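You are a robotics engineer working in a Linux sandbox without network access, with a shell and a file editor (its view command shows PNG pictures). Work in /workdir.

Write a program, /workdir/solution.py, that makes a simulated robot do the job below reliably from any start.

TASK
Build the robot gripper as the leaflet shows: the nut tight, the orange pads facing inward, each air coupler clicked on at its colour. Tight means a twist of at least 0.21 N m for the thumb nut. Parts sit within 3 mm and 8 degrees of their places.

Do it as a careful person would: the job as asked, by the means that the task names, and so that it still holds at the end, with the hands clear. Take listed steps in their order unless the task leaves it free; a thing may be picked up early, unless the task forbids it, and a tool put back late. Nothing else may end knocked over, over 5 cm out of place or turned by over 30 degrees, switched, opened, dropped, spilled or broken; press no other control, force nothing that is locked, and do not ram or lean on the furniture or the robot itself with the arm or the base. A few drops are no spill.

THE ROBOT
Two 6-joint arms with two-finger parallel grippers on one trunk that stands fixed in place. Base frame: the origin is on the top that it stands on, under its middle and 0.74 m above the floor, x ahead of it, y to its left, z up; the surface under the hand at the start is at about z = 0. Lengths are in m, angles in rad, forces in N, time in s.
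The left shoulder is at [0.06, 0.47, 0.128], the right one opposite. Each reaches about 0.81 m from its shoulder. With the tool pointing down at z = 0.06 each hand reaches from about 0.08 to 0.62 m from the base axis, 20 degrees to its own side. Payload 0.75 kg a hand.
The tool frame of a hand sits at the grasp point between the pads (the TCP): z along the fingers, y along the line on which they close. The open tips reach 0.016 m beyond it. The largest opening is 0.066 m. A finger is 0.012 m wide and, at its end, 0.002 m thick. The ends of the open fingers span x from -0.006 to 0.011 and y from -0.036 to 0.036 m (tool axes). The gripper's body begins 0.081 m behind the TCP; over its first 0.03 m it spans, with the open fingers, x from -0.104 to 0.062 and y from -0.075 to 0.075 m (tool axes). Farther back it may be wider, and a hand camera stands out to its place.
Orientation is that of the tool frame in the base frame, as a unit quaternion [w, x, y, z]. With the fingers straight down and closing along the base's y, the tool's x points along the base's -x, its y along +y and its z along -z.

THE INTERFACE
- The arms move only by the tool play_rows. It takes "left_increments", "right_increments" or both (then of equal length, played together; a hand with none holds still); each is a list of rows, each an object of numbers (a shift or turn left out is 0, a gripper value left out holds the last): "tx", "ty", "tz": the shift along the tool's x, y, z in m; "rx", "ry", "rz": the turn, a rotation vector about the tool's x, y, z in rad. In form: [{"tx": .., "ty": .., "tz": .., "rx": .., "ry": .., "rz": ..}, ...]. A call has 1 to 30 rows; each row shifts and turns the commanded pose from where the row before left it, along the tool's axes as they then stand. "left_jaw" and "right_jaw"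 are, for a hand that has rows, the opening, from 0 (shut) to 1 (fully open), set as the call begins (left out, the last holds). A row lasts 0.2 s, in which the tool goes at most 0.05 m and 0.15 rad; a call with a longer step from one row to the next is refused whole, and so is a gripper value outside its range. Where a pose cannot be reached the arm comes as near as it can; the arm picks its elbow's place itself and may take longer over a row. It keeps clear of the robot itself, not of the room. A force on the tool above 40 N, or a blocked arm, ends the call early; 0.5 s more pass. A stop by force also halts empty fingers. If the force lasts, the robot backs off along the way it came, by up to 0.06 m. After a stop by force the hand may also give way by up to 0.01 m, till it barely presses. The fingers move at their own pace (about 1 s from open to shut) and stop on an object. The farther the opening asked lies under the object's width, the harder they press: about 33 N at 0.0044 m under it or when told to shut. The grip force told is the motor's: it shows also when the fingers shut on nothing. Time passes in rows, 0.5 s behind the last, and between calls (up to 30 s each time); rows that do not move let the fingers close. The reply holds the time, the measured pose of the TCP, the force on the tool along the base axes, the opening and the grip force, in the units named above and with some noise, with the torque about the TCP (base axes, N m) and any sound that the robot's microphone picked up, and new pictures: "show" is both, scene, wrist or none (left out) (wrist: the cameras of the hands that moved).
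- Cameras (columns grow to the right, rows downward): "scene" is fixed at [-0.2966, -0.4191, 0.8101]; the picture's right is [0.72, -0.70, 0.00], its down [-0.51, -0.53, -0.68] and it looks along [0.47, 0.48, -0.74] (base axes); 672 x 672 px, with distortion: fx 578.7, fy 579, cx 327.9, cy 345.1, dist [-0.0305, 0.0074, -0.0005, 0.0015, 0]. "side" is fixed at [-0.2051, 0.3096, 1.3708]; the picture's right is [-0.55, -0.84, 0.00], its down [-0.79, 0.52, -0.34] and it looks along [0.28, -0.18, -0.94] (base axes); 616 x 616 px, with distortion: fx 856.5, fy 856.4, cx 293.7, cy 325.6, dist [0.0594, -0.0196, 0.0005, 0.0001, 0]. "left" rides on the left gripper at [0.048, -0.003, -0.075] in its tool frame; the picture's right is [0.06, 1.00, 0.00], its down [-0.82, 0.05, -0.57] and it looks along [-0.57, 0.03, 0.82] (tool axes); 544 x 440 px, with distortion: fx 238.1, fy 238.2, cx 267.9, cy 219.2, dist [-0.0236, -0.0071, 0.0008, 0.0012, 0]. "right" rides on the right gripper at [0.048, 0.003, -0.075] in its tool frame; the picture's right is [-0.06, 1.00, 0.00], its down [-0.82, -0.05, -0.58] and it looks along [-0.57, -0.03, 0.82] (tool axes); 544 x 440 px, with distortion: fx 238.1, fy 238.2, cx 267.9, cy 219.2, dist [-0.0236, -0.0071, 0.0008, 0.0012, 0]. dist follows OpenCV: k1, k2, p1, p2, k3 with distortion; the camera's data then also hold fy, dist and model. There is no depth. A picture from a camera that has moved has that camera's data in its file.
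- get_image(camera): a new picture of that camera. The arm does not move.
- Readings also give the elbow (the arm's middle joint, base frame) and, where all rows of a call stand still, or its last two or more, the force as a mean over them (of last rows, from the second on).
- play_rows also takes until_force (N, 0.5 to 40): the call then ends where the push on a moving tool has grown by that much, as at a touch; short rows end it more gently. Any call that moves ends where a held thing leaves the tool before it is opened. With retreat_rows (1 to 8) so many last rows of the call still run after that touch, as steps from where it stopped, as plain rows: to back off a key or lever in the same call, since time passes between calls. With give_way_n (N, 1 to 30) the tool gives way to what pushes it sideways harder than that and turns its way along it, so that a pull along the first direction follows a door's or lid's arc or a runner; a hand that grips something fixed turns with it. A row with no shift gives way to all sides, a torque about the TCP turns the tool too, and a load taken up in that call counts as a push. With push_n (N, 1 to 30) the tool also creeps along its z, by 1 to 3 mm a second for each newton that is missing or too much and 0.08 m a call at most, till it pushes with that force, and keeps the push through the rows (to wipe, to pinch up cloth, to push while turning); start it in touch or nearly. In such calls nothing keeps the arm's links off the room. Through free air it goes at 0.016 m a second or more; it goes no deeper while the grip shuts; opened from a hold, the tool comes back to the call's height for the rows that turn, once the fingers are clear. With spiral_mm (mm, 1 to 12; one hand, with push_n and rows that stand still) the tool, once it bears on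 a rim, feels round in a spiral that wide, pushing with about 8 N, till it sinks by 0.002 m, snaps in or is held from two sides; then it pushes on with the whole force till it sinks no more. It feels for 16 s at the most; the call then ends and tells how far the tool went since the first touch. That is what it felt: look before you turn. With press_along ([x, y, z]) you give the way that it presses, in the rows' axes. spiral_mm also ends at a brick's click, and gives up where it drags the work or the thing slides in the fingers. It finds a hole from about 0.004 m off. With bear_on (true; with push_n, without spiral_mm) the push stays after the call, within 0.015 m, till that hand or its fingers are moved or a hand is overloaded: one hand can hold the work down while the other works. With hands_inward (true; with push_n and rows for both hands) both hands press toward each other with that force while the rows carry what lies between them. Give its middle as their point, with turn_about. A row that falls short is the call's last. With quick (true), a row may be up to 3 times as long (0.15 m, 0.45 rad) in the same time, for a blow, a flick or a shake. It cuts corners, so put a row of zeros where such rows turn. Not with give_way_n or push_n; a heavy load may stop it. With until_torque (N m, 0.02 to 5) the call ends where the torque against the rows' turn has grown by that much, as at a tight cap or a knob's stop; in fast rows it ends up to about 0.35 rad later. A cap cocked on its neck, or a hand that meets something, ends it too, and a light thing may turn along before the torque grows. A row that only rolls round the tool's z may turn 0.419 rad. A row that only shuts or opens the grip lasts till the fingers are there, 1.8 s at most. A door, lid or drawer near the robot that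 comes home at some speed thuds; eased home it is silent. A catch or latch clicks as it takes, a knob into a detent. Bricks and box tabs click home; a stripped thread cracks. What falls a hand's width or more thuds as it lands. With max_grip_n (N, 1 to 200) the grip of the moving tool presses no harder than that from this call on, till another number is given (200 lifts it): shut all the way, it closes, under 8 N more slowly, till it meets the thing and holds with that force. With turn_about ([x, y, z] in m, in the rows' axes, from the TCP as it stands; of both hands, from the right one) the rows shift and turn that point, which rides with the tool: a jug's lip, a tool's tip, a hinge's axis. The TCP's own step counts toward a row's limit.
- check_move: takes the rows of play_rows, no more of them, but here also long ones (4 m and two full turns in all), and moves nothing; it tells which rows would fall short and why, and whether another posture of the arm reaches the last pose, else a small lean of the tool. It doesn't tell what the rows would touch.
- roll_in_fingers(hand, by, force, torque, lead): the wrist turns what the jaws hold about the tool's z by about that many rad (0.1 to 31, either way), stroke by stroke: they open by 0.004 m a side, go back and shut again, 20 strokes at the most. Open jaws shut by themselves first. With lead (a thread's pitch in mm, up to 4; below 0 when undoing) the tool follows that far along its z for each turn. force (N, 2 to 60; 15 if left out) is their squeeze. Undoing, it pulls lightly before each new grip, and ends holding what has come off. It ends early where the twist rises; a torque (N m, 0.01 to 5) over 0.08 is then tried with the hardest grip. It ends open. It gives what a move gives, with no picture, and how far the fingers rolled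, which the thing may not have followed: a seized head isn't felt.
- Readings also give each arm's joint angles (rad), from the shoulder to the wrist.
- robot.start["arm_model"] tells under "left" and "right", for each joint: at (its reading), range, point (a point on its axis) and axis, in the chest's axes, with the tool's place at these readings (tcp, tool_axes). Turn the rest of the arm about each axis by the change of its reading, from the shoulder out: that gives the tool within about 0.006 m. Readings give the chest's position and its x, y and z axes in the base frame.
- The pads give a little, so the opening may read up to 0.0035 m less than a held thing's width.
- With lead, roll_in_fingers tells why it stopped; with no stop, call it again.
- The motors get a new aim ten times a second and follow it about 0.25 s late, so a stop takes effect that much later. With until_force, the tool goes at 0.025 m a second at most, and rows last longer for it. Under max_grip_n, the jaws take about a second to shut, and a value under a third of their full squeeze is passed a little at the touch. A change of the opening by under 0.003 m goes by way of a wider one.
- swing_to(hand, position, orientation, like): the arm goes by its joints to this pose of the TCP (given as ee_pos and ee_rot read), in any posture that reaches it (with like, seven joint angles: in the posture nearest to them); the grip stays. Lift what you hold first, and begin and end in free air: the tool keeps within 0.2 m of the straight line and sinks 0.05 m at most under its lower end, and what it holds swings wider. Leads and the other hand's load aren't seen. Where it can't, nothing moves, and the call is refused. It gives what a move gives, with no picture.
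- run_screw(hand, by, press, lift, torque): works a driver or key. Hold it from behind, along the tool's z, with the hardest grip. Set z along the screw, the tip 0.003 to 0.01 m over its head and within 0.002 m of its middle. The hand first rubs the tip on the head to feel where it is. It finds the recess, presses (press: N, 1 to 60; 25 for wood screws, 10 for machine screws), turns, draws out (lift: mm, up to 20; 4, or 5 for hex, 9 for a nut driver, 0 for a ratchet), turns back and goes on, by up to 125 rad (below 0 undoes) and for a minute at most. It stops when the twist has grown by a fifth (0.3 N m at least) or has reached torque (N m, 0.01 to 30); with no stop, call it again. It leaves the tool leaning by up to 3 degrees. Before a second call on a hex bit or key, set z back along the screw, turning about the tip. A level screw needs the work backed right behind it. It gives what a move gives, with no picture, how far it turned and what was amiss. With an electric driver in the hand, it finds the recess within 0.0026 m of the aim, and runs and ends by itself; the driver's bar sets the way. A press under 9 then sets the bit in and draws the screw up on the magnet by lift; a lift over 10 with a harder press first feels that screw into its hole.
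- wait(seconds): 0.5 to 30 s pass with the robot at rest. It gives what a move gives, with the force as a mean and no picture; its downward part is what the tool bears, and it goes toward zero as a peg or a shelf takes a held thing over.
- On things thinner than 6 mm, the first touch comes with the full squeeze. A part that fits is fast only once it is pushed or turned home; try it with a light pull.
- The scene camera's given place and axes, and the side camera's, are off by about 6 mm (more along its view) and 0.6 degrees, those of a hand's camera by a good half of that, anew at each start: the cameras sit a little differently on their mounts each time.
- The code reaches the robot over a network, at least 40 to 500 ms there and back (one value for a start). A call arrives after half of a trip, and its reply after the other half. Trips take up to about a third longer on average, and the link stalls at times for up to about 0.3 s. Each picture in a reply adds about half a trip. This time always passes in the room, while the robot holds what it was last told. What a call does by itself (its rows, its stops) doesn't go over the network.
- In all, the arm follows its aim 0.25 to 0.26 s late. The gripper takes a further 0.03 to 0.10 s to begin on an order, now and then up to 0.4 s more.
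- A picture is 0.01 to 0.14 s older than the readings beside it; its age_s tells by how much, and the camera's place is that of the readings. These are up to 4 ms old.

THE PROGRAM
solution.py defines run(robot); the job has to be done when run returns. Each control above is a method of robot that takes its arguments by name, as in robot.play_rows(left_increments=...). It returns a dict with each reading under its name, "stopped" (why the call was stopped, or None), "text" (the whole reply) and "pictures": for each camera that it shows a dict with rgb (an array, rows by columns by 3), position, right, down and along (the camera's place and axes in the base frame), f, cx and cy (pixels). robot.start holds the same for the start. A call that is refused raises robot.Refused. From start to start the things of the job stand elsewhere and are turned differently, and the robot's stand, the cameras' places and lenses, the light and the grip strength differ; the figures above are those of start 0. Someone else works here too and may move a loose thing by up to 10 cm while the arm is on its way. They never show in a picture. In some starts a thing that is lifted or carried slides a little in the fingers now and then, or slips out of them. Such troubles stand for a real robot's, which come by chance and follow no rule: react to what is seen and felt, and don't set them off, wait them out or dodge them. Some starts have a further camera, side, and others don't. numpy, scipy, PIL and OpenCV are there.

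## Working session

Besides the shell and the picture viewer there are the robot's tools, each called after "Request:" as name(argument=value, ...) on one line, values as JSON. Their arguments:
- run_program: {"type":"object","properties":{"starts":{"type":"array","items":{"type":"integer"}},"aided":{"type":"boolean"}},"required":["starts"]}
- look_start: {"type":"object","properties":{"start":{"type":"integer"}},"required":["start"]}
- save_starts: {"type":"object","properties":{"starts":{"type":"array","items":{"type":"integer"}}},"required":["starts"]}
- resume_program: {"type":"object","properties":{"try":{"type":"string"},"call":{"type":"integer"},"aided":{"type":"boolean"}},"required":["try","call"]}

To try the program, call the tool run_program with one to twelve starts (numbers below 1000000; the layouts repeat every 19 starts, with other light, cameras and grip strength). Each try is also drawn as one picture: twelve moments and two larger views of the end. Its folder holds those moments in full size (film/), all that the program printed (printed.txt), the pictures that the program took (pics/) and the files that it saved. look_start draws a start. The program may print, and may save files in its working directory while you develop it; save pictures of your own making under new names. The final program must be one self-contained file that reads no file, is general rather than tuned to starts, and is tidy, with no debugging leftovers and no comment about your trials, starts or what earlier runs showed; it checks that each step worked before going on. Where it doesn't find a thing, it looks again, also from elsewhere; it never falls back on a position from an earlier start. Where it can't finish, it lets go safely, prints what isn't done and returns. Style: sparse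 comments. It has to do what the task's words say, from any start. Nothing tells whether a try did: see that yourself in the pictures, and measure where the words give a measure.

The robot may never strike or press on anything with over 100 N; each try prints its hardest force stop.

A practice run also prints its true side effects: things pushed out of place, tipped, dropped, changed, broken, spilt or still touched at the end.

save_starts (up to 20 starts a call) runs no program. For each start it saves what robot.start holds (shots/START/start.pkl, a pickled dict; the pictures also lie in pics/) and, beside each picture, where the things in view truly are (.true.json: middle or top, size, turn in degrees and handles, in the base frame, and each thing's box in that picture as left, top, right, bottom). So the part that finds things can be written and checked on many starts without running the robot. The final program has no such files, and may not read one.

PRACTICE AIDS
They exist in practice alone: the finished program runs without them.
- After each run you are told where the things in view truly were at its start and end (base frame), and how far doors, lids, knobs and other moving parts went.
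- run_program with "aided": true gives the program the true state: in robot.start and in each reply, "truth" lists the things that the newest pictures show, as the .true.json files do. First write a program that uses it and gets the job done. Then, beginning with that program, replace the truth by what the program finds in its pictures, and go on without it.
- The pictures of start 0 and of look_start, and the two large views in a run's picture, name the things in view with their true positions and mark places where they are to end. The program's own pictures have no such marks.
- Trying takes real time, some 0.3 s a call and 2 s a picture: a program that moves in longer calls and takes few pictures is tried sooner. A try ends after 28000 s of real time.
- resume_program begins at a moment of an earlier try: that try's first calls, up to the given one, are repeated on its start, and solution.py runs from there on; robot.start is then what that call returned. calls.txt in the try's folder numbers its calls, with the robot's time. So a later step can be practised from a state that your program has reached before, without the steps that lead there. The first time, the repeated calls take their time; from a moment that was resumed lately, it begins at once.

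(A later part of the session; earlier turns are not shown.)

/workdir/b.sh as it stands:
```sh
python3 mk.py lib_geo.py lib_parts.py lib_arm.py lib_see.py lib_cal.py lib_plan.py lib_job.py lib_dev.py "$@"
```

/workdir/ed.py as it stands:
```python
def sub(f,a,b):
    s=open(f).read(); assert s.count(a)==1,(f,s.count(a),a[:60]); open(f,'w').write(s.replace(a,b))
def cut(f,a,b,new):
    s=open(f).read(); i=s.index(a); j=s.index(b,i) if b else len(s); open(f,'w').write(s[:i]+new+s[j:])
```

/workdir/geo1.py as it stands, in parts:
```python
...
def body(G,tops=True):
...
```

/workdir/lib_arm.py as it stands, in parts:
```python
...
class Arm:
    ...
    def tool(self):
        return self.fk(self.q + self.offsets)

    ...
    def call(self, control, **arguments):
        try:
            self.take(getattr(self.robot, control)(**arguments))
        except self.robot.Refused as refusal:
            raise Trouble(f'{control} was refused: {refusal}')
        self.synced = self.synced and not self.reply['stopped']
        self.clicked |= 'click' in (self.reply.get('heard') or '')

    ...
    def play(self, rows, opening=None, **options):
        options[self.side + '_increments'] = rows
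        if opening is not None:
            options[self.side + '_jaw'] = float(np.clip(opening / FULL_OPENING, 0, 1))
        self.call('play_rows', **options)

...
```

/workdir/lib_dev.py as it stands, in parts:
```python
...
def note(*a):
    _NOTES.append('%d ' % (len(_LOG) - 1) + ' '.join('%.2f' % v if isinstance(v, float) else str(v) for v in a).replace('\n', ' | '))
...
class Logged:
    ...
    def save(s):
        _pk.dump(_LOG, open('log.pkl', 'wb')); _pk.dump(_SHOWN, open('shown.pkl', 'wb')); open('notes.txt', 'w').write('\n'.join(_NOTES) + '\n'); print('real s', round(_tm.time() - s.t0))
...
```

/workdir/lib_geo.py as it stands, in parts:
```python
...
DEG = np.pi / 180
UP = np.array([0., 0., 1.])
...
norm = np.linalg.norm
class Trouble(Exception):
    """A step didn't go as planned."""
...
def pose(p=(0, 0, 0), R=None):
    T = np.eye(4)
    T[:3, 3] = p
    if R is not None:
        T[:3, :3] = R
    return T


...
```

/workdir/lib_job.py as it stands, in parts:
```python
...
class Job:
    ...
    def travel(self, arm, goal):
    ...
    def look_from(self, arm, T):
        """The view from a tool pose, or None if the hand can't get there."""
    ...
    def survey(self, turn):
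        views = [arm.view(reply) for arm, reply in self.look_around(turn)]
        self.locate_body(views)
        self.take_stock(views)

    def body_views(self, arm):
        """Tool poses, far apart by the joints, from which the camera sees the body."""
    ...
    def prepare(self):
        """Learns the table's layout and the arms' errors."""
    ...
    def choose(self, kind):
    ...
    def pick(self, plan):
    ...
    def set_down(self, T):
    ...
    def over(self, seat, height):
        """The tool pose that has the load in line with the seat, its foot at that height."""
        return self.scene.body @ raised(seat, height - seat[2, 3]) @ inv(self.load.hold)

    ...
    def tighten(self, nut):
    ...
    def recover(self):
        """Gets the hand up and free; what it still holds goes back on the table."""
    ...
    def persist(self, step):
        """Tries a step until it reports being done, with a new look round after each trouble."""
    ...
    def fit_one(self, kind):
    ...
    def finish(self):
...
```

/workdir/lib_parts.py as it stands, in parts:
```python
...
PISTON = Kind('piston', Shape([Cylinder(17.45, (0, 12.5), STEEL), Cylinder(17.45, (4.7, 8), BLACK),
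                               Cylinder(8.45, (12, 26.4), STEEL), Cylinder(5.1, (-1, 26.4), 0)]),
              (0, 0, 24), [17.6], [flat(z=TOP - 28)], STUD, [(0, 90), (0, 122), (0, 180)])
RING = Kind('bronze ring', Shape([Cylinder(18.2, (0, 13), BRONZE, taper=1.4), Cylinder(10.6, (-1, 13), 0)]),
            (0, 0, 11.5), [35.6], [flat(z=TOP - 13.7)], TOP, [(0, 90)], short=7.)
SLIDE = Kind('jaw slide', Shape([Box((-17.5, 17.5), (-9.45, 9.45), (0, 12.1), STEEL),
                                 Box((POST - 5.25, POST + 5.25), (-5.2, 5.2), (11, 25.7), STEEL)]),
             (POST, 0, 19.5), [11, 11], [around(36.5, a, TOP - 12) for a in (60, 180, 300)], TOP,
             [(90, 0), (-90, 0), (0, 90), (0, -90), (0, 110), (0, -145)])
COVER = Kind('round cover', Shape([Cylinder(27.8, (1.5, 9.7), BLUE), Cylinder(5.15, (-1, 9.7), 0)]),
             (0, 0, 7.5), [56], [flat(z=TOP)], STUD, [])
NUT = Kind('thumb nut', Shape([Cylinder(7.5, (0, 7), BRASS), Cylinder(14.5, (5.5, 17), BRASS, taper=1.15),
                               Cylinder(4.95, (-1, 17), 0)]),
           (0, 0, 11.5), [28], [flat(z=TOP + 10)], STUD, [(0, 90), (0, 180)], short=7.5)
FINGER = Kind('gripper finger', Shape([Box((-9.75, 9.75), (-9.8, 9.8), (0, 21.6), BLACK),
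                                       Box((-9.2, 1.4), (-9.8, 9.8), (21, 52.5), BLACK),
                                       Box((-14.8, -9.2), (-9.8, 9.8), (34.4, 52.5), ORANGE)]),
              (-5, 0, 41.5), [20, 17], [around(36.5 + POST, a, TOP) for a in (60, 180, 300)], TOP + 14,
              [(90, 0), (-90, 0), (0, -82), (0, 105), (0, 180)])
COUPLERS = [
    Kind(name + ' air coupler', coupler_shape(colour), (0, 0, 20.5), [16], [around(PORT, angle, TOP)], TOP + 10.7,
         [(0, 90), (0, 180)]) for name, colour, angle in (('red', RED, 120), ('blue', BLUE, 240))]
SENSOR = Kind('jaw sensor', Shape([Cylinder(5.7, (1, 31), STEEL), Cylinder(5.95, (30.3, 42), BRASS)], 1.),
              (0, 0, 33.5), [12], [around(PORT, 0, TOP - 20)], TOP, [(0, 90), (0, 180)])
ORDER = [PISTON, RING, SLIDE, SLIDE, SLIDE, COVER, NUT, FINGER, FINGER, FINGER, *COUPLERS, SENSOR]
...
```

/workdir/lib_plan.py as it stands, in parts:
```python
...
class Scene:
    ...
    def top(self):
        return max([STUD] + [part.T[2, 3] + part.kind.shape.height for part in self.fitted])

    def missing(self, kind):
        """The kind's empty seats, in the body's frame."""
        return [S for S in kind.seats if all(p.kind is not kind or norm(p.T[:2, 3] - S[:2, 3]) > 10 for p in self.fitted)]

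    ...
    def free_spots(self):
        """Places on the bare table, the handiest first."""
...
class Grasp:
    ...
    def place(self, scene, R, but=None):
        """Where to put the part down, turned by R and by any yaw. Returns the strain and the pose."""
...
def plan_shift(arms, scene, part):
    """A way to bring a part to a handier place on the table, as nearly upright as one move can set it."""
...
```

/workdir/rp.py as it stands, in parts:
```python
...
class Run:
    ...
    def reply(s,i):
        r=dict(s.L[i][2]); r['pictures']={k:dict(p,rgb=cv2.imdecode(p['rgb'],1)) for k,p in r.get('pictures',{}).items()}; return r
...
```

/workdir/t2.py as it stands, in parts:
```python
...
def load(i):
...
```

```bash
cd /workdir && python3 - <<'E'
from ed import *
sub('lib_arm.py',"self.clicked |= 'click' in (self.reply.get('heard') or '')","self.clicked |= any(sound in (self.reply.get('heard') or '') for sound in ('click', 'snap'))")
E
cat > x_drop.py <<'E'
def all_truth(job):
    return ' '.join('%s(%d,%d,%d y%d t%d)' % (t['name'].split()[-1], *(np.array(t['centre']) * 1e3), t['yaw'], t['tilt']) for t in job.active.reply.get('truth') or [] if t['name'] == job.dropped.name)
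class DropJob(Job):
    mode = dropped = None
    def let_fall(self, T, target):
        arm = self.active; self.dropped = self.load.kind; self.mode = None
        Job.travel(self, arm, T)
        d = (target - arm.tool[:3, 3]) * [1, 1, 0]; d = d / max(norm(d), 1) * self.speed
        R = arm.tool[:3, :3]; s = R.T @ d / 1e3; w = self.rng.normal(0, .06, 2)
        arm.play([dict(tx=s[0], ty=s[1], tz=s[2], rx=w[0], ry=w[1])] * 2 + [{}], self.load.width + 8)
        arm.synced = False
        arm.play([{}] * 5, show='scene')
        note('DROP', self.dropped.name, arm.tool[:3, 3], arm.reply.get('heard'), all_truth(self))
        self.load = None
    def table_drop(self, kind):
        plan = self.choose(kind)
        if not self.pick(plan): return False
        arm, rng = self.active, self.rng
        spots = [p for p in self.scene.free_spots() if norm(p - self.scene.body[:2, 3]) > 130 and norm(p - arm.shoulder[:2]) < 480]
        p = spots[rng.integers(min(25, len(spots)))]
        T = arm.tool; T[:3, 3] = np.r_[p, rng.uniform(90, 170)]
        self.speed = rng.uniform(5, 25)
        self.let_fall(T, self.scene.body[:3, 3])
        return True
    def erect(self, kind):
        parts = [p for p in self.scene.loose if p.kind is kind]
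        if len(parts) < len(self.scene.missing(kind)): raise Trouble('it is not in sight')
        bad = [p for p in parts if not p.upright]
        if not bad: return True
        plan = plan_shift(self.arms, self.scene, bad[0])
        if not plan.grasp: raise Trouble('no hand can get at it')
        note('ERECT', kind.name, plan.grasp.arm.side, plan.cost, plan.grasp.lean / DEG, plan.place[:3, 2:].T)
        if self.pick(plan): self.set_down(plan.place)
        return False
    def insert(self, seat):
        if self.mode != 'over': return Job.insert(self, seat)
        rng = self.rng; T = self.over(seat, self.scene.top() + rng.uniform(14, 40))
        d = (self.active.tool - T)[:3, 3] * [1, 1, 0]; d /= norm(d)
        self.speed = rng.uniform(0, 8)
        self.let_fall(pose(d * rng.uniform(0, 35)) @ T, T[:3, 3])
        self.mode = 'over'
        raise Dropped()
class Dropped(Exception): pass
def run(robot):
    robot = Logged(robot)
    try:
        job = DropJob(robot); rng = job.rng = np.random.default_rng(int(abs(sum(robot.start['left_joint angles'])) * 1e4) + int(robot.start['pictures']['left']['rgb'].sum()))
        try:
            job.prepare()
            pool = [FINGER, FINGER, COUPLERS[rng.integers(2)], SENSOR, SENSOR, NUT, RING, PISTON, SLIDE, COVER]
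            for kind in [pool[i] for i in rng.permutation(len(pool))[:3]]:
                try:
                    job.persist(lambda: job.table_drop(kind))
                    job.recover(); job.survey(0)
                    job.persist(lambda: job.erect(kind))
                    note('ERECTED', kind.name)
                except Trouble as t: note('GAVE UP', kind.name, t)
            first = rng.integers(0, 11)
            for i, kind in enumerate(ORDER):
                for again in range(4):
                    job.mode = 'over' if i >= first and again < 2 else None
                    try:
                        job.persist(lambda: job.fit_one(kind)); break
                    except Dropped:
                        on = False
                        for arm in job.arms:
                            for T in job.body_views(arm)[:4]:
                                if job.look_from(arm, T):
                                    note('PERCH', arm.side, len(job.scene.fitted), kind.name)
                                    on |= sum(t['name'] == kind.name and t['centre'][2] > .03 and norm(np.array(t['centre'][:2]) * 1e3 - job.scene.body[:2, 3]) < 70 for t in arm.reply['truth']) > sum(p.kind is kind for p in job.scene.fitted)
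                        note('FITTED', [(p.kind.name, p.T.round(3).tolist()) for p in job.scene.fitted], job.scene.body.round(4).tolist())
                        if on: raise Trouble('on the assembly')
                        job.survey(0)
                if kind is NUT: job.persist(lambda: job.tighten(job.scene.fitted[-1]) or True)
        except Trouble as t: note('GAVE UP', t); print('gave up', t)
        job.finish()
    except Exception:
        note(_tb.format_exc()); print(_tb.format_exc()[-600:])
    robot.save()
E
sh b.sh; python3 t2.py 0 1 2 3 4 5 6 7 8 9 > o1.txt & python3 t2.py 10 11 12 13 14 15 16 17 18 > o2.txt; wait; cat o1.txt o2.txt | sed 's/\[(.*)\] //' | cut -c1-170; sh b.sh x_drop.py
```

```text
0 l3.7 l3.0 r0.5 l0.5 r1.5 l1.1 r0.1 l0.0 r0.0 r1.1 r1.5 r1.5 r2.2 5s
1 l3.8 l3.0 l1.0 l1.3 l1.5 l1.1 l0.1 r1.0 r1.4 r2.2/-12 r1.4 r4.3/-12 r2.2 6s
2 r3.8/12 l3.0 l0.5 r2.5 l3.1 l1.1 l1.3 r0.0 r1.1 r4.0/-12 r3.7/-12 r1.9 r2.2 6s
3 l3.7 l3.0 r0.9 l1.2 l1.5 l1.1 r0.1 r0.0 r0.0 l1.6 r1.4 r1.4 r2.3 5s
4 l3.7 r3.3 l0.5 l1.5 l1.5 l1.1 l0.1 r1.0 l1.8 r2.8/-12 r1.4 r4.9/-12 r2.5 5s
5 r3.9/12 l3.0 l0.5 l0.5 l1.3 l2.7 l0.1 r0.1 r1.0 l2.8/-12 r4.0/-12 r1.5 l3.0 7s
6 l3.7 l3.0 l0.5 r0.7 l2.3 l1.1 l0.1 r0.7 r1.3 r4.2/-24 r4.3/-12 r1.5 r4.9/-12 6s
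7 l3.8/12 l3.4 l1.5 l3.5/12 r5.9/12 l1.5 l0.5 r0.0 r0.4 r1.0 r2.1 r1.4 r2.8 7s
8 r3.8/12 l4.1/-12 l0.7 l3.9/-12 l6.5/-24 l2.6 l1.7 r0.0 r1.7 l2.0 r1.5 r1.3 r2.2 6s
9 l3.7 l3.0 l0.5 l0.5 l0.5 l1.1 l0.1 l0.1 r1.9/12 l2.4/12 r2.6/12 l1.4 r0.2->(254,-50) l3.0 11s
10 r3.9/12 l3.9/-12 l0.5 l1.2 r1.5 l2.0 l1.1 r0.4 l0.9 r3.8/-24 r4.3/-12 r1.5 r4.6/-12 7s
11 r3.7 l3.0 l0.6 l1.5 r1.5 l1.1 l0.3 r0.0 r0.0 l0.7 r1.4 r1.4 r2.2 5s
12 r4.8/-12 l5.0/24 r0.5 l5.5/-24 l0.0->(279,48) r2.3 l4.3/24 l3.4/-12 r0.0 r0.0 r1.0 r1.4 r1.4 r3.3 6s
13 l3.8/12 l3.6 l0.5 l1.3 r1.9 r1.1 l0.7 r0.0 r0.0 r1.4 r1.4 r1.5 r2.2 4s
14 r4.0/-12 r3.0 l5.4/-12 l0.1->(279,-1) r1.5 l2.4/24->(280,-1) r1.9 r4.3/24 l4.2/-24 r0.0 r0.1 r1.0 r1.3 r1.3 r3.1 7s
15 l5.1/12 l5.2/24 r1.4 l2.5 l6.4/24 l4.2/12 l2.7/12 r0.0 r0.1 r1.7 r1.4 r1.4 r3.8/12 6s
16 r3.8/12 l3.3 l0.5 l1.5 l3.3 l1.1 l0.1 r0.0 r0.0 l1.4 r1.4 r1.4 r2.2 5s
17 r3.7 r3.5 l0.5 l2.3 l2.6/-12 l1.1 l0.1 r0.0 r0.0 r2.4 r1.5 r1.4 r2.2 5s
18 l3.7 l3.0 l0.5 r1.0 l2.2/-24->(280,98) l2.5 l1.1 l0.1 l0.0 r0.0 l1.9/-12 r1.4 r1.5 r2.2 4s
```

Request:
run_program(starts=[19,20,21,22,23,24,25,26,27,28,29,30], aided=true)

```text
start 19: the program ran to its end; ended at 1359 s after 603 calls; force stops 0; side effects: none; picture: runs/014_start19/film.png
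truly, at the start (base frame, m): gripper body middle [0.146, -0.003, 0.038], turned 127.0 degrees; piston middle [0.471, 0.27, 0.014], turned 48.0 degrees; bronze ring middle [0.292, 0.404, 0.007], turned 103.0 degrees; jaw slide middle [0.297, -0.081, 0.013], turned 131.0 degrees; gripper finger middle [0.38, 0.114, 0.026], turned -41.0 degrees; jaw slide middle [0.272, 0.259, 0.013], turned 38.0 degrees; gripper finger middle [0.296, -0.276, 0.026], turned -144.0 degrees; jaw slide middle [0.366, -0.067, 0.013], turned 179.0 degrees; gripper finger middle [0.209, -0.245, 0.026], turned -82.0 degrees; round cover middle [0.059, 0.137, 0.005], turned 64.0 degrees; jaw sensor middle [0.324, -0.231, 0.021], turned -15.0 degrees; thumb nut middle [0.339, -0.016, 0.009], turned 171.0 degrees; blue air coupler middle [0.286, -0.234, 0.014], turned 113.0 degrees; red air coupler middle [0.388, -0.281, 0.014], turned -67.0 degrees; gripper leaflet middle [0.557, -0.035, 0.133], turned -100.0 degrees; parts bin middle [0.585, -0.52, 0.063], turned -90.0 degrees
truly, at the end (base frame, m): gripper body middle [0.146, 0.001, 0.038], turned 127.0 degrees; piston middle [0.146, 0.0, 0.036], turned 21.0 degrees; bronze ring middle [0.146, 0.0, 0.043], turned 151.0 degrees; jaw slide middle [0.13, -0.03, 0.063], turned -142.0 degrees; gripper finger middle [0.38, 0.114, 0.026], turned -41.0 degrees; jaw slide middle [0.218, -0.138, 0.01], turned 131.0 degrees; gripper finger middle [0.296, -0.276, 0.026], turned -144.0 degrees; jaw slide middle [0.142, 0.037, 0.051], turned 98.0 degrees; gripper finger middle [0.254, 0.124, 0.026], turned 29.0 degrees; round cover middle [0.059, 0.137, 0.005], turned 64.0 degrees; jaw sensor middle [0.269, -0.159, 0.006], turned -2.0 degrees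; thumb nut middle [0.339, -0.016, 0.009], turned 171.0 degrees; blue air coupler middle [0.286, -0.234, 0.014], turned 113.0 degrees; red air coupler middle [0.388, -0.281, 0.014], turned -67.0 degrees; carton of springs middle [0.54, 0.75, 0.388], turned -88.0 degrees; carton of clamps middle [0.54, 0.68, 0.055], turned -90.0 degrees
gave up on the assembly
real s 3724

start 20: the program ran to its end; ended at 1063 s after 616 calls; force stops 0; side effects: none; picture: runs/014_start20/film.png
truly, at the start (base frame, m): gripper body middle [0.294, 0.003, 0.038], turned -89.0 degrees; piston middle [0.505, 0.33, 0.014], turned -111.0 degrees; bronze ring middle [0.176, 0.06, 0.007], turned 107.0 degrees; jaw slide middle [0.339, 0.101, 0.013], turned 163.0 degrees; gripper finger middle [0.319, -0.093, 0.026], turned -121.0 degrees; jaw slide middle [0.38, 0.307, 0.013], turned 21.0 degrees; gripper finger middle [0.408, -0.293, 0.026], turned 120.0 degrees; jaw slide middle [0.193, 0.324, 0.013], turned 60.0 degrees; gripper finger middle [0.191, -0.263, 0.026], turned 87.0 degrees; round cover middle [0.292, 0.195, 0.005], turned 148.0 degrees; jaw sensor middle [0.264, -0.171, 0.021], turned -35.0 degrees; thumb nut middle [0.282, 0.379, 0.009], turned -138.0 degrees; blue air coupler middle [0.395, -0.181, 0.014], turned 149.0 degrees; red air coupler middle [0.291, -0.357, 0.014], turned 160.0 degrees; gripper leaflet middle [0.565, 0.039, 0.133], turned -93.0 degrees
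truly, at the end (base frame, m): gripper body middle [0.295, 0.003, 0.038], turned -89.0 degrees; piston middle [0.295, 0.003, 0.036], turned -72.0 degrees; bronze ring middle [0.295, 0.002, 0.043], turned 166.0 degrees; jaw slide middle [0.277, 0.033, 0.051], turned 121.0 degrees; gripper finger middle [0.319, -0.093, 0.026], turned -121.0 degrees; jaw slide middle [0.277, -0.03, 0.051], turned -118.0 degrees; gripper finger middle [0.155, -0.023, 0.026], turned 120.0 degrees; jaw slide middle [0.331, 0.003, 0.051], turned 1.0 degrees; gripper finger middle [0.297, -0.042, 0.065], turned -89.0 degrees; round cover middle [0.295, 0.003, 0.055], turned 55.0 degrees; jaw sensor middle [0.264, -0.171, 0.021], turned -35.0 degrees; thumb nut middle [0.295, 0.003, 0.068], turned 4.0 degrees; blue air coupler middle [0.395, -0.181, 0.014], turned 149.0 degrees; red air coupler middle [0.291, -0.357, 0.014], turned 160.0 degrees; parts bin middle [0.635, -0.47, 0.063], turned -90.0 degrees
gave up on the assembly
real s 2898

start 21: the program ran to its end; ended at 1016 s after 629 calls; force stops 0; side effects: none; picture: runs/014_start21/film.png
truly, at the start (base frame, m): gripper body middle [0.14, 0.052, 0.038], turned 19.0 degrees; piston middle [0.111, -0.088, 0.014], turned -66.0 degrees; bronze ring middle [0.324, 0.096, 0.007], turned 105.0 degrees; jaw slide middle [0.262, -0.106, 0.013], turned -31.0 degrees; gripper finger middle [0.216, -0.229, 0.026], turned -20.0 degrees; jaw slide middle [0.372, 0.039, 0.013], turned 111.0 degrees; gripper finger middle [0.249, -0.179, 0.026], turned -136.0 degrees; jaw slide middle [0.291, 0.164, 0.013], turned -146.0 degrees; gripper finger middle [0.363, -0.013, 0.026], turned -45.0 degrees; round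 cover middle [0.389, 0.408, 0.005], turned 34.0 degrees; jaw sensor middle [0.378, -0.246, 0.021], turned -5.0 degrees; thumb nut middle [0.51, 0.284, 0.009], turned -49.0 degrees; blue air coupler middle [0.203, -0.168, 0.014], turned 73.0 degrees; red air coupler middle [0.308, -0.295, 0.014], turned -103.0 degrees; gripper leaflet middle [0.528, -0.007, 0.133], turned -90.0 degrees
truly, at the end (base frame, m): gripper body middle [0.141, 0.049, 0.038], turned 18.0 degrees; piston middle [0.141, 0.048, 0.036], turned -119.0 degrees; bronze ring middle [0.142, 0.049, 0.043], turned 72.0 degrees; jaw slide middle [0.116, 0.021, 0.051], turned -132.0 degrees; gripper finger middle [0.113, 0.017, 0.076], turned -133.0 degrees; jaw slide middle [0.13, 0.082, 0.051], turned 108.0 degrees; gripper finger middle [0.249, -0.179, 0.026], turned -136.0 degrees; jaw slide middle [0.177, 0.04, 0.051], turned -12.0 degrees; gripper finger middle [0.148, 0.015, 0.072], turned 14.0 degrees; round cover middle [0.141, 0.048, 0.055], turned 102.0 degrees; jaw sensor middle [0.378, -0.246, 0.021], turned -5.0 degrees; thumb nut middle [0.141, 0.049, 0.068], turned -61.0 degrees; blue air coupler middle [0.203, -0.168, 0.014], turned 73.0 degrees; red air coupler middle [0.308, -0.295, 0.014], turned -103.0 degrees; carton of clamps middle [0.54, 0.68, 0.055], turned -90.0 degrees; parts bin middle [0.585, -0.52, 0.063], turned -90.0 degrees
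gave up on the assembly
real s 2794

start 22: the program ran to its end; ended at 1694 s after 859 calls; force stops 0; side effects: none; picture: runs/014_start22/film.png
truly, at the start (base frame, m): gripper body middle [0.174, -0.047, 0.038], turned 3.0 degrees; piston middle [0.106, 0.321, 0.014], turned 11.0 degrees; bronze ring middle [0.145, 0.095, 0.007], turned -135.0 degrees; jaw slide middle [0.305, 0.256, 0.013], turned -22.0 degrees; gripper finger middle [0.359, -0.171, 0.026], turned 75.0 degrees; jaw slide middle [0.413, 0.178, 0.013], turned -69.0 degrees; gripper finger middle [0.348, -0.251, 0.026], turned 107.0 degrees; jaw slide middle [0.37, -0.027, 0.013], turned 23.0 degrees; gripper finger middle [0.435, 0.075, 0.026], turned 44.0 degrees; round cover middle [0.273, 0.08, 0.005], turned 141.0 degrees; jaw sensor middle [0.427, -0.193, 0.021], turned -17.0 degrees; thumb nut middle [0.322, -0.091, 0.009], turned -144.0 degrees; blue air coupler middle [0.258, -0.147, 0.014], turned 131.0 degrees; red air coupler middle [0.37, -0.292, 0.014], turned 113.0 degrees; gripper leaflet middle [0.609, 0.027, 0.133], turned -99.0 degrees
truly, at the end (base frame, m): gripper body middle [0.174, -0.047, 0.038], turned 3.0 degrees; piston middle [0.174, -0.047, 0.036], turned 55.0 degrees; bronze ring middle [0.174, -0.047, 0.043], turned -25.0 degrees; jaw slide middle [0.143, -0.067, 0.051], turned -147.0 degrees; gripper finger middle [0.359, -0.171, 0.026], turned 75.0 degrees; jaw slide middle [0.172, -0.011, 0.051], turned 93.0 degrees; gripper finger middle [0.348, -0.251, 0.026], turned 107.0 degrees; jaw slide middle [0.206, -0.064, 0.051], turned -27.0 degrees; gripper finger middle [0.435, 0.075, 0.026], turned 44.0 degrees; round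 cover middle [0.174, -0.047, 0.055], turned 34.0 degrees; jaw sensor middle [0.278, -0.312, 0.006], turned -119.0 degrees; thumb nut middle [0.174, -0.048, 0.069], turned 73.0 degrees; blue air coupler middle [0.258, -0.147, 0.014], turned 131.0 degrees; red air coupler middle [0.37, -0.292, 0.014], turned 113.0 degrees; parts bin middle [0.635, -0.47, 0.063], turned -90.0 degrees
gave up the nut is not between the fingers
real s 4553

start 23: the program ran to its end; ended at 1048 s after 618 calls; force stops 0; side effects: none; picture: runs/014_start23/film.png
truly, at the start (base frame, m): gripper body middle [0.16, 0.063, 0.038], turned -72.0 degrees; piston middle [0.308, 0.213, 0.014], turned 109.0 degrees; bronze ring middle [0.071, -0.129, 0.007], turned 23.0 degrees; jaw slide middle [0.306, 0.037, 0.013], turned -159.0 degrees; gripper finger middle [0.301, -0.033, 0.026], turned 99.0 degrees; jaw slide middle [0.311, 0.087, 0.013], turned -16.0 degrees; gripper finger middle [0.344, -0.028, 0.026], turned 175.0 degrees; jaw slide middle [0.216, 0.248, 0.013], turned -161.0 degrees; gripper finger middle [0.269, -0.118, 0.026], turned 90.0 degrees; round cover middle [0.275, 0.381, 0.005], turned -57.0 degrees; jaw sensor middle [0.335, -0.116, 0.021], turned 134.0 degrees; thumb nut middle [0.218, 0.189, 0.009], turned -82.0 degrees; blue air coupler middle [0.263, -0.195, 0.014], turned -1.0 degrees; red air coupler middle [0.167, -0.228, 0.014], turned 130.0 degrees; gripper leaflet middle [0.479, -0.048, 0.133], turned -91.0 degrees
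truly, at the end (base frame, m): gripper body middle [0.159, 0.063, 0.038], turned -73.0 degrees; piston middle [0.159, 0.063, 0.036], turned 106.0 degrees; bronze ring middle [0.159, 0.063, 0.043], turned 20.0 degrees; jaw slide middle [0.132, 0.088, 0.051], turned 137.0 degrees; gripper finger middle [0.15, 0.022, 0.076], turned -103.0 degrees; jaw slide middle [0.194, 0.073, 0.051], turned 17.0 degrees; gripper finger middle [0.277, 0.018, 0.011], turned 13.0 degrees; jaw slide middle [0.151, 0.027, 0.051], turned -103.0 degrees; gripper finger middle [0.166, 0.097, 0.066], turned 92.0 degrees; round cover middle [0.159, 0.063, 0.055], turned 40.0 degrees; jaw sensor middle [0.24, -0.195, 0.006], turned 82.0 degrees; thumb nut middle [0.159, 0.063, 0.068], turned 16.0 degrees; blue air coupler middle [0.199, -0.072, 0.014], turned -7.0 degrees; red air coupler middle [0.167, -0.228, 0.014], turned 130.0 degrees; parts bin middle [0.585, -0.47, 0.063], turned -90.0 degrees; carton of clamps middle [0.54, 0.73, 0.055], turned -90.0 degrees
gave up on the assembly
real s 3300

start 24: the program ran to its end; ended at 577 s after 327 calls; force stops 0; side effects: none; picture: runs/014_start24/film.png
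truly, at the start (base frame, m): gripper body middle [0.203, 0.058, 0.038], turned 97.0 degrees; piston middle [0.37, -0.037, 0.014], turned -172.0 degrees; bronze ring middle [0.425, 0.366, 0.007], turned -145.0 degrees; jaw slide middle [0.189, 0.224, 0.013], turned 20.0 degrees; gripper finger middle [0.226, -0.132, 0.026], turned 178.0 degrees; jaw slide middle [0.301, 0.323, 0.013], turned -153.0 degrees; gripper finger middle [0.295, -0.069, 0.026], turned -141.0 degrees; jaw slide middle [0.362, 0.189, 0.013], turned 120.0 degrees; gripper finger middle [0.077, -0.127, 0.026], turned -117.0 degrees; round cover middle [0.086, 0.339, 0.005], turned 110.0 degrees; jaw sensor middle [0.169, -0.035, 0.021], turned -34.0 degrees; thumb nut middle [0.253, 0.241, 0.009], turned 94.0 degrees; blue air coupler middle [0.293, -0.245, 0.014], turned -155.0 degrees; red air coupler middle [0.051, -0.206, 0.014], turned 146.0 degrees; gripper leaflet middle [0.57, -0.008, 0.133], turned -99.0 degrees
truly, at the end (base frame, m): gripper body middle [0.203, 0.058, 0.038], turned 97.0 degrees; piston middle [0.203, 0.058, 0.036], turned -91.0 degrees; bronze ring middle [0.202, 0.058, 0.043], turned 157.0 degrees; jaw slide middle [0.217, 0.091, 0.051], turned 67.0 degrees; gripper finger middle [0.226, -0.132, 0.026], turned 178.0 degrees; jaw slide middle [0.201, 0.102, 0.063], turned -81.0 degrees; gripper finger middle [0.295, -0.069, 0.026], turned -141.0 degrees; jaw slide middle [0.362, 0.189, 0.013], turned 120.0 degrees; gripper finger middle [0.077, -0.127, 0.026], turned -117.0 degrees; round cover middle [0.086, 0.339, 0.005], turned 110.0 degrees; jaw sensor middle [0.36, 0.114, 0.006], turned -125.0 degrees; thumb nut middle [0.253, 0.241, 0.009], turned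 94.0 degrees; blue air coupler middle [0.293, -0.245, 0.014], turned -155.0 degrees; red air coupler middle [0.051, -0.206, 0.014], turned 146.0 degrees; parts bin middle [0.585, -0.47, 0.063], turned -90.0 degrees; carton of clamps middle [0.54, 0.73, 0.055], turned -90.0 degrees
gave up on the assembly
real s 1695

start 25: the program ran to its end; ended at 797 s after 418 calls; force stops 0; side effects: none; picture: runs/014_start25/film.png
truly, at the start (base frame, m): gripper body middle [0.311, 0.03, 0.038], turned 97.0 degrees; piston middle [0.173, 0.151, 0.014], turned 171.0 degrees; bronze ring middle [0.132, 0.065, 0.007], turned -153.0 degrees; jaw slide middle [0.438, 0.367, 0.013], turned 104.0 degrees; gripper finger middle [0.253, -0.274, 0.026], turned -178.0 degrees; jaw slide middle [0.417, 0.059, 0.013], turned -178.0 degrees; gripper finger middle [0.341, -0.098, 0.026], turned -10.0 degrees; jaw slide middle [0.199, -0.089, 0.013], turned 125.0 degrees; gripper finger middle [0.114, -0.257, 0.026], turned 55.0 degrees; round cover middle [0.313, 0.238, 0.005], turned 6.0 degrees; jaw sensor middle [0.399, -0.186, 0.021], turned 133.0 degrees; thumb nut middle [0.378, 0.318, 0.009], turned -105.0 degrees; blue air coupler middle [0.194, -0.263, 0.014], turned 93.0 degrees; red air coupler middle [0.309, -0.254, 0.014], turned -135.0 degrees; gripper leaflet middle [0.595, -0.01, 0.133], turned -81.0 degrees
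truly, at the end (base frame, m): gripper body middle [0.311, 0.03, 0.038], turned 97.0 degrees; piston middle [0.33, 0.07, 0.052], turned 169.0 degrees; bronze ring middle [0.132, 0.065, 0.007], turned -153.0 degrees; jaw slide middle [0.19, 0.289, 0.013], turned 102.0 degrees; gripper finger middle [0.253, -0.274, 0.026], turned -178.0 degrees; jaw slide middle [0.417, 0.059, 0.013], turned -178.0 degrees; gripper finger middle [0.278, -0.122, 0.026], turned 150.0 degrees; jaw slide middle [0.199, -0.089, 0.013], turned 125.0 degrees; gripper finger middle [0.114, -0.257, 0.026], turned 55.0 degrees; round cover middle [0.313, 0.238, 0.005], turned 6.0 degrees; jaw sensor middle [0.399, -0.186, 0.021], turned 133.0 degrees; thumb nut middle [0.378, 0.318, 0.009], turned -105.0 degrees; blue air coupler middle [0.194, -0.263, 0.014], turned 93.0 degrees; red air coupler middle [0.328, -0.171, 0.014], turned 114.0 degrees; parts bin middle [0.635, -0.47, 0.063], turned -90.0 degrees
gave up on the assembly
real s 2802

start 26: the program ran to its end; ended at 2066 s after 1081 calls; force stops 2, the hardest at 44 N; side effects: none; picture: runs/014_start26/film.png
truly, at the start (base frame, m): gripper body middle [0.246, -0.042, 0.038], turned -106.0 degrees; piston middle [0.172, 0.083, 0.014], turned 32.0 degrees; bronze ring middle [0.282, 0.198, 0.007], turned -87.0 degrees; jaw slide middle [0.079, -0.055, 0.013], turned -171.0 degrees; gripper finger middle [0.251, -0.329, 0.026], turned -165.0 degrees; jaw slide middle [0.101, 0.351, 0.013], turned 6.0 degrees; gripper finger middle [0.253, -0.175, 0.026], turned -126.0 degrees; jaw slide middle [0.046, 0.187, 0.013], turned -135.0 degrees; gripper finger middle [0.341, -0.322, 0.026], turned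 -99.0 degrees; round cover middle [0.329, 0.39, 0.005], turned 51.0 degrees; jaw sensor middle [0.144, -0.107, 0.021], turned -82.0 degrees; thumb nut middle [0.255, 0.105, 0.009], turned 81.0 degrees; blue air coupler middle [0.198, -0.174, 0.014], turned 137.0 degrees; red air coupler middle [0.364, -0.243, 0.014], turned 129.0 degrees; gripper leaflet middle [0.456, 0.019, 0.133], turned -88.0 degrees
truly, at the end (base frame, m): gripper body middle [0.246, -0.042, 0.038], turned -107.0 degrees; piston middle [0.246, -0.042, 0.036], turned -160.0 degrees; bronze ring middle [0.246, -0.042, 0.043], turned 176.0 degrees; jaw slide middle [0.219, -0.067, 0.051], turned -137.0 degrees; gripper finger middle [0.285, -0.054, 0.076], turned -17.0 degrees; jaw slide middle [0.281, -0.053, 0.051], turned -17.0 degrees; gripper finger middle [0.236, -0.003, 0.076], turned 103.0 degrees; jaw slide middle [0.238, -0.007, 0.051], turned 103.0 degrees; gripper finger middle [0.216, -0.07, 0.076], turned -137.0 degrees; round cover middle [0.246, -0.042, 0.055], turned 114.0 degrees; jaw sensor middle [0.285, -0.225, 0.006], turned 31.0 degrees; thumb nut middle [0.246, -0.042, 0.068], turned -172.0 degrees; blue air coupler middle [0.274, -0.021, 0.064], turned -119.0 degrees; red air coupler middle [0.256, -0.088, 0.064], turned -167.0 degrees; parts bin middle [0.535, -0.47, 0.063], turned -90.0 degrees; carton of clamps middle [0.49, 0.73, 0.055], turned -90.0 degrees
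gave up it is not in sight
real s 5401

start 27: the program ran to its end; ended at 556 s after 272 calls; force stops 0; side effects: none; picture: runs/014_start27/film.png
truly, at the start (base frame, m): gripper body middle [0.176, -0.09, 0.038], turned -130.0 degrees; piston middle [0.25, 0.086, 0.014], turned 168.0 degrees; bronze ring middle [0.202, 0.215, 0.007], turned 109.0 degrees; jaw slide middle [0.298, 0.014, 0.013], turned 48.0 degrees; gripper finger middle [0.086, 0.057, 0.026], turned -23.0 degrees; jaw slide middle [0.368, 0.319, 0.013], turned -37.0 degrees; gripper finger middle [0.308, -0.077, 0.026], turned 50.0 degrees; jaw slide middle [0.229, 0.417, 0.013], turned 136.0 degrees; gripper finger middle [0.327, 0.144, 0.026], turned 120.0 degrees; round cover middle [0.339, 0.219, 0.005], turned -120.0 degrees; jaw sensor middle [0.316, -0.123, 0.021], turned 46.0 degrees; thumb nut middle [0.186, 0.146, 0.009], turned 9.0 degrees; blue air coupler middle [0.163, -0.216, 0.014], turned -19.0 degrees; red air coupler middle [0.283, -0.282, 0.014], turned -113.0 degrees; gripper leaflet middle [0.565, 0.002, 0.133], turned -92.0 degrees
truly, at the end (base frame, m): gripper body middle [0.176, -0.09, 0.038], turned -130.0 degrees; piston middle [0.176, -0.09, 0.036], turned -32.0 degrees; bronze ring middle [0.175, -0.066, 0.057], turned -87.0 degrees; jaw slide middle [0.298, 0.014, 0.013], turned 48.0 degrees; gripper finger middle [0.086, 0.057, 0.026], turned -23.0 degrees; jaw slide middle [0.368, 0.319, 0.013], turned -37.0 degrees; gripper finger middle [0.308, -0.077, 0.026], turned 50.0 degrees; jaw slide middle [0.229, 0.417, 0.013], turned 136.0 degrees; gripper finger middle [0.327, 0.144, 0.026], turned 120.0 degrees; round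 cover middle [0.16, 0.3, 0.005], turned -125.0 degrees; jaw sensor middle [0.29, -0.126, 0.006], turned 24.0 degrees; thumb nut middle [0.134, 0.124, 0.009], turned 8.0 degrees; blue air coupler middle [0.163, -0.216, 0.014], turned -19.0 degrees; red air coupler middle [0.283, -0.282, 0.014], turned -113.0 degrees; carton of clamps middle [0.54, 0.68, 0.055], turned -90.0 degrees; parts bin middle [0.585, -0.52, 0.063], turned -90.0 degrees
gave up on the assembly
real s 1708

start 28: the program ran to its end; ended at 2316 s after 1270 calls; force stops 0; side effects: none; picture: runs/014_start28/film.png
truly, at the start (base frame, m): gripper body middle [0.292, 0.075, 0.038], turned -179.0 degrees; piston middle [0.053, 0.175, 0.014], turned -25.0 degrees; bronze ring middle [0.314, 0.379, 0.007], turned -130.0 degrees; jaw slide middle [0.532, 0.369, 0.013], turned 134.0 degrees; gripper finger middle [0.171, 0.111, 0.026], turned -83.0 degrees; jaw slide middle [0.221, 0.217, 0.013], turned -133.0 degrees; gripper finger middle [0.282, -0.233, 0.026], turned -101.0 degrees; jaw slide middle [0.29, 0.438, 0.013], turned -29.0 degrees; gripper finger middle [0.211, -0.089, 0.026], turned 166.0 degrees; round cover middle [0.302, 0.199, 0.005], turned 98.0 degrees; jaw sensor middle [0.125, -0.281, 0.021], turned -100.0 degrees; thumb nut middle [0.46, 0.422, 0.009], turned 145.0 degrees; blue air coupler middle [0.189, 0.035, 0.014], turned 58.0 degrees; red air coupler middle [0.277, -0.287, 0.014], turned 161.0 degrees; gripper leaflet middle [0.554, 0.035, 0.133], turned -98.0 degrees
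truly, at the end (base frame, m): gripper body middle [0.291, 0.076, 0.038], turned 179.0 degrees; piston middle [0.291, 0.076, 0.036], turned -58.0 degrees; bronze ring middle [0.291, 0.076, 0.043], turned 119.0 degrees; jaw slide middle [0.323, 0.093, 0.051], turned 29.0 degrees; gripper finger middle [0.291, 0.035, 0.076], turned -90.0 degrees; jaw slide middle [0.26, 0.095, 0.051], turned 149.0 degrees; gripper finger middle [0.268, 0.081, 0.086], turned 151.0 degrees; jaw slide middle [0.291, 0.04, 0.051], turned -91.0 degrees; gripper finger middle [0.234, -0.045, 0.01], turned -179.0 degrees; round cover middle [0.292, 0.076, 0.055], turned 4.0 degrees; jaw sensor middle [0.157, -0.002, 0.006], turned -177.0 degrees; thumb nut middle [0.291, 0.076, 0.068], turned 177.0 degrees; blue air coupler middle [0.189, 0.035, 0.014], turned 58.0 degrees; red air coupler middle [0.277, -0.287, 0.014], turned 161.0 degrees; parts bin middle [0.585, -0.42, 0.063], turned -90.0 degrees; carton of clamps middle [0.54, 0.78, 0.055], turned -90.0 degrees
gave up on the assembly
real s 6259

start 29: the program ran to its end; ended at 1454 s after 792 calls; force stops 0; side effects: gr nut on the floor; picture: runs/014_start29/film.png
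truly, at the start (base frame, m): gripper body middle [0.359, -0.003, 0.038], turned 80.0 degrees; piston middle [0.187, -0.057, 0.014], turned -150.0 degrees; bronze ring middle [0.272, 0.274, 0.007], turned 173.0 degrees; jaw slide middle [0.285, 0.147, 0.013], turned -55.0 degrees; gripper finger middle [0.143, -0.337, 0.026], turned -18.0 degrees; jaw slide middle [0.244, 0.004, 0.013], turned -15.0 degrees; gripper finger middle [0.203, -0.201, 0.026], turned 124.0 degrees; jaw slide middle [0.462, 0.364, 0.013], turned -154.0 degrees; gripper finger middle [0.176, 0.014, 0.026], turned -152.0 degrees; round cover middle [0.342, 0.354, 0.005], turned 159.0 degrees; jaw sensor middle [0.292, -0.141, 0.021], turned -29.0 degrees; thumb nut middle [0.427, 0.22, 0.009], turned 165.0 degrees; blue air coupler middle [0.315, -0.223, 0.014], turned 114.0 degrees; red air coupler middle [0.296, -0.266, 0.014], turned -18.0 degrees; gripper leaflet middle [0.595, -0.076, 0.133], turned -104.0 degrees
truly, at the end (base frame, m): gripper body middle [0.359, -0.003, 0.038], turned 80.0 degrees; piston middle [0.359, -0.003, 0.036], turned 7.0 degrees; bronze ring middle [0.359, -0.002, 0.043], turned -76.0 degrees; jaw slide middle [0.323, 0.004, 0.051], turned 170.0 degrees; gripper finger middle [0.143, -0.337, 0.026], turned -18.0 degrees; jaw slide middle [0.371, -0.036, 0.051], turned -70.0 degrees; gripper finger middle [0.379, 0.13, 0.026], turned 121.0 degrees; jaw slide middle [0.383, 0.025, 0.051], turned 50.0 degrees; gripper finger middle [0.176, 0.014, 0.026], turned -152.0 degrees; round cover middle [0.359, -0.002, 0.055], turned 89.0 degrees; jaw sensor middle [0.292, -0.141, 0.021], turned -29.0 degrees; thumb nut middle [0.696, 0.602, -0.731], turned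 -172.0 degrees; blue air coupler middle [0.315, -0.223, 0.014], turned 114.0 degrees; red air coupler middle [0.296, -0.266, 0.014], turned -18.0 degrees; parts bin middle [0.635, -0.47, 0.063], turned -90.0 degrees
gave up it is no longer there
real s 4109

start 30: the program ran to its end; ended at 1312 s after 759 calls; force stops 0; side effects: none; picture: runs/014_start30/film.png
truly, at the start (base frame, m): gripper body middle [0.183, -0.026, 0.038], turned 140.0 degrees; piston middle [0.336, -0.09, 0.014], turned -148.0 degrees; bronze ring middle [0.354, 0.448, 0.007], turned 50.0 degrees; jaw slide middle [0.255, 0.172, 0.013], turned -57.0 degrees; gripper finger middle [0.393, -0.296, 0.026], turned -43.0 degrees; jaw slide middle [0.404, -0.014, 0.013], turned -168.0 degrees; gripper finger middle [0.334, -0.238, 0.026], turned -41.0 degrees; jaw slide middle [0.129, 0.291, 0.013], turned 114.0 degrees; gripper finger middle [0.325, 0.104, 0.026], turned 91.0 degrees; round cover middle [0.264, 0.347, 0.005], turned -157.0 degrees; jaw sensor middle [0.247, -0.358, 0.021], turned 10.0 degrees; thumb nut middle [0.276, 0.105, 0.009], turned -155.0 degrees; blue air coupler middle [0.095, -0.153, 0.014], turned 171.0 degrees; red air coupler middle [0.222, -0.25, 0.014], turned -35.0 degrees; gripper leaflet middle [0.569, 0.041, 0.133], turned -97.0 degrees
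truly, at the end (base frame, m): gripper body middle [0.27, -0.004, 0.038], turned 137.0 degrees; piston middle [0.27, -0.004, 0.036], turned 119.0 degrees; bronze ring middle [0.27, -0.004, 0.043], turned 92.0 degrees; jaw slide middle [0.246, -0.03, 0.051], turned -133.0 degrees; gripper finger middle [0.262, 0.013, 0.087], turned 112.0 degrees; jaw slide middle [0.306, -0.012, 0.051], turned -13.0 degrees; gripper finger middle [0.31, -0.013, 0.076], turned -13.0 degrees; jaw slide middle [0.259, 0.031, 0.051], turned 107.0 degrees; gripper finger middle [0.243, -0.034, 0.076], turned -133.0 degrees; round cover middle [0.271, -0.004, 0.055], turned 148.0 degrees; jaw sensor middle [0.225, -0.182, 0.006], turned 41.0 degrees; thumb nut middle [0.27, -0.004, 0.068], turned 179.0 degrees; blue air coupler middle [0.095, -0.153, 0.014], turned 171.0 degrees; red air coupler middle [0.222, -0.25, 0.014], turned -35.0 degrees; parts bin middle [0.585, -0.47, 0.063], turned -90.0 degrees; carton of clamps middle [0.54, 0.73, 0.055], turned -90.0 degrees
gave up on the assembly
real s 3922
```

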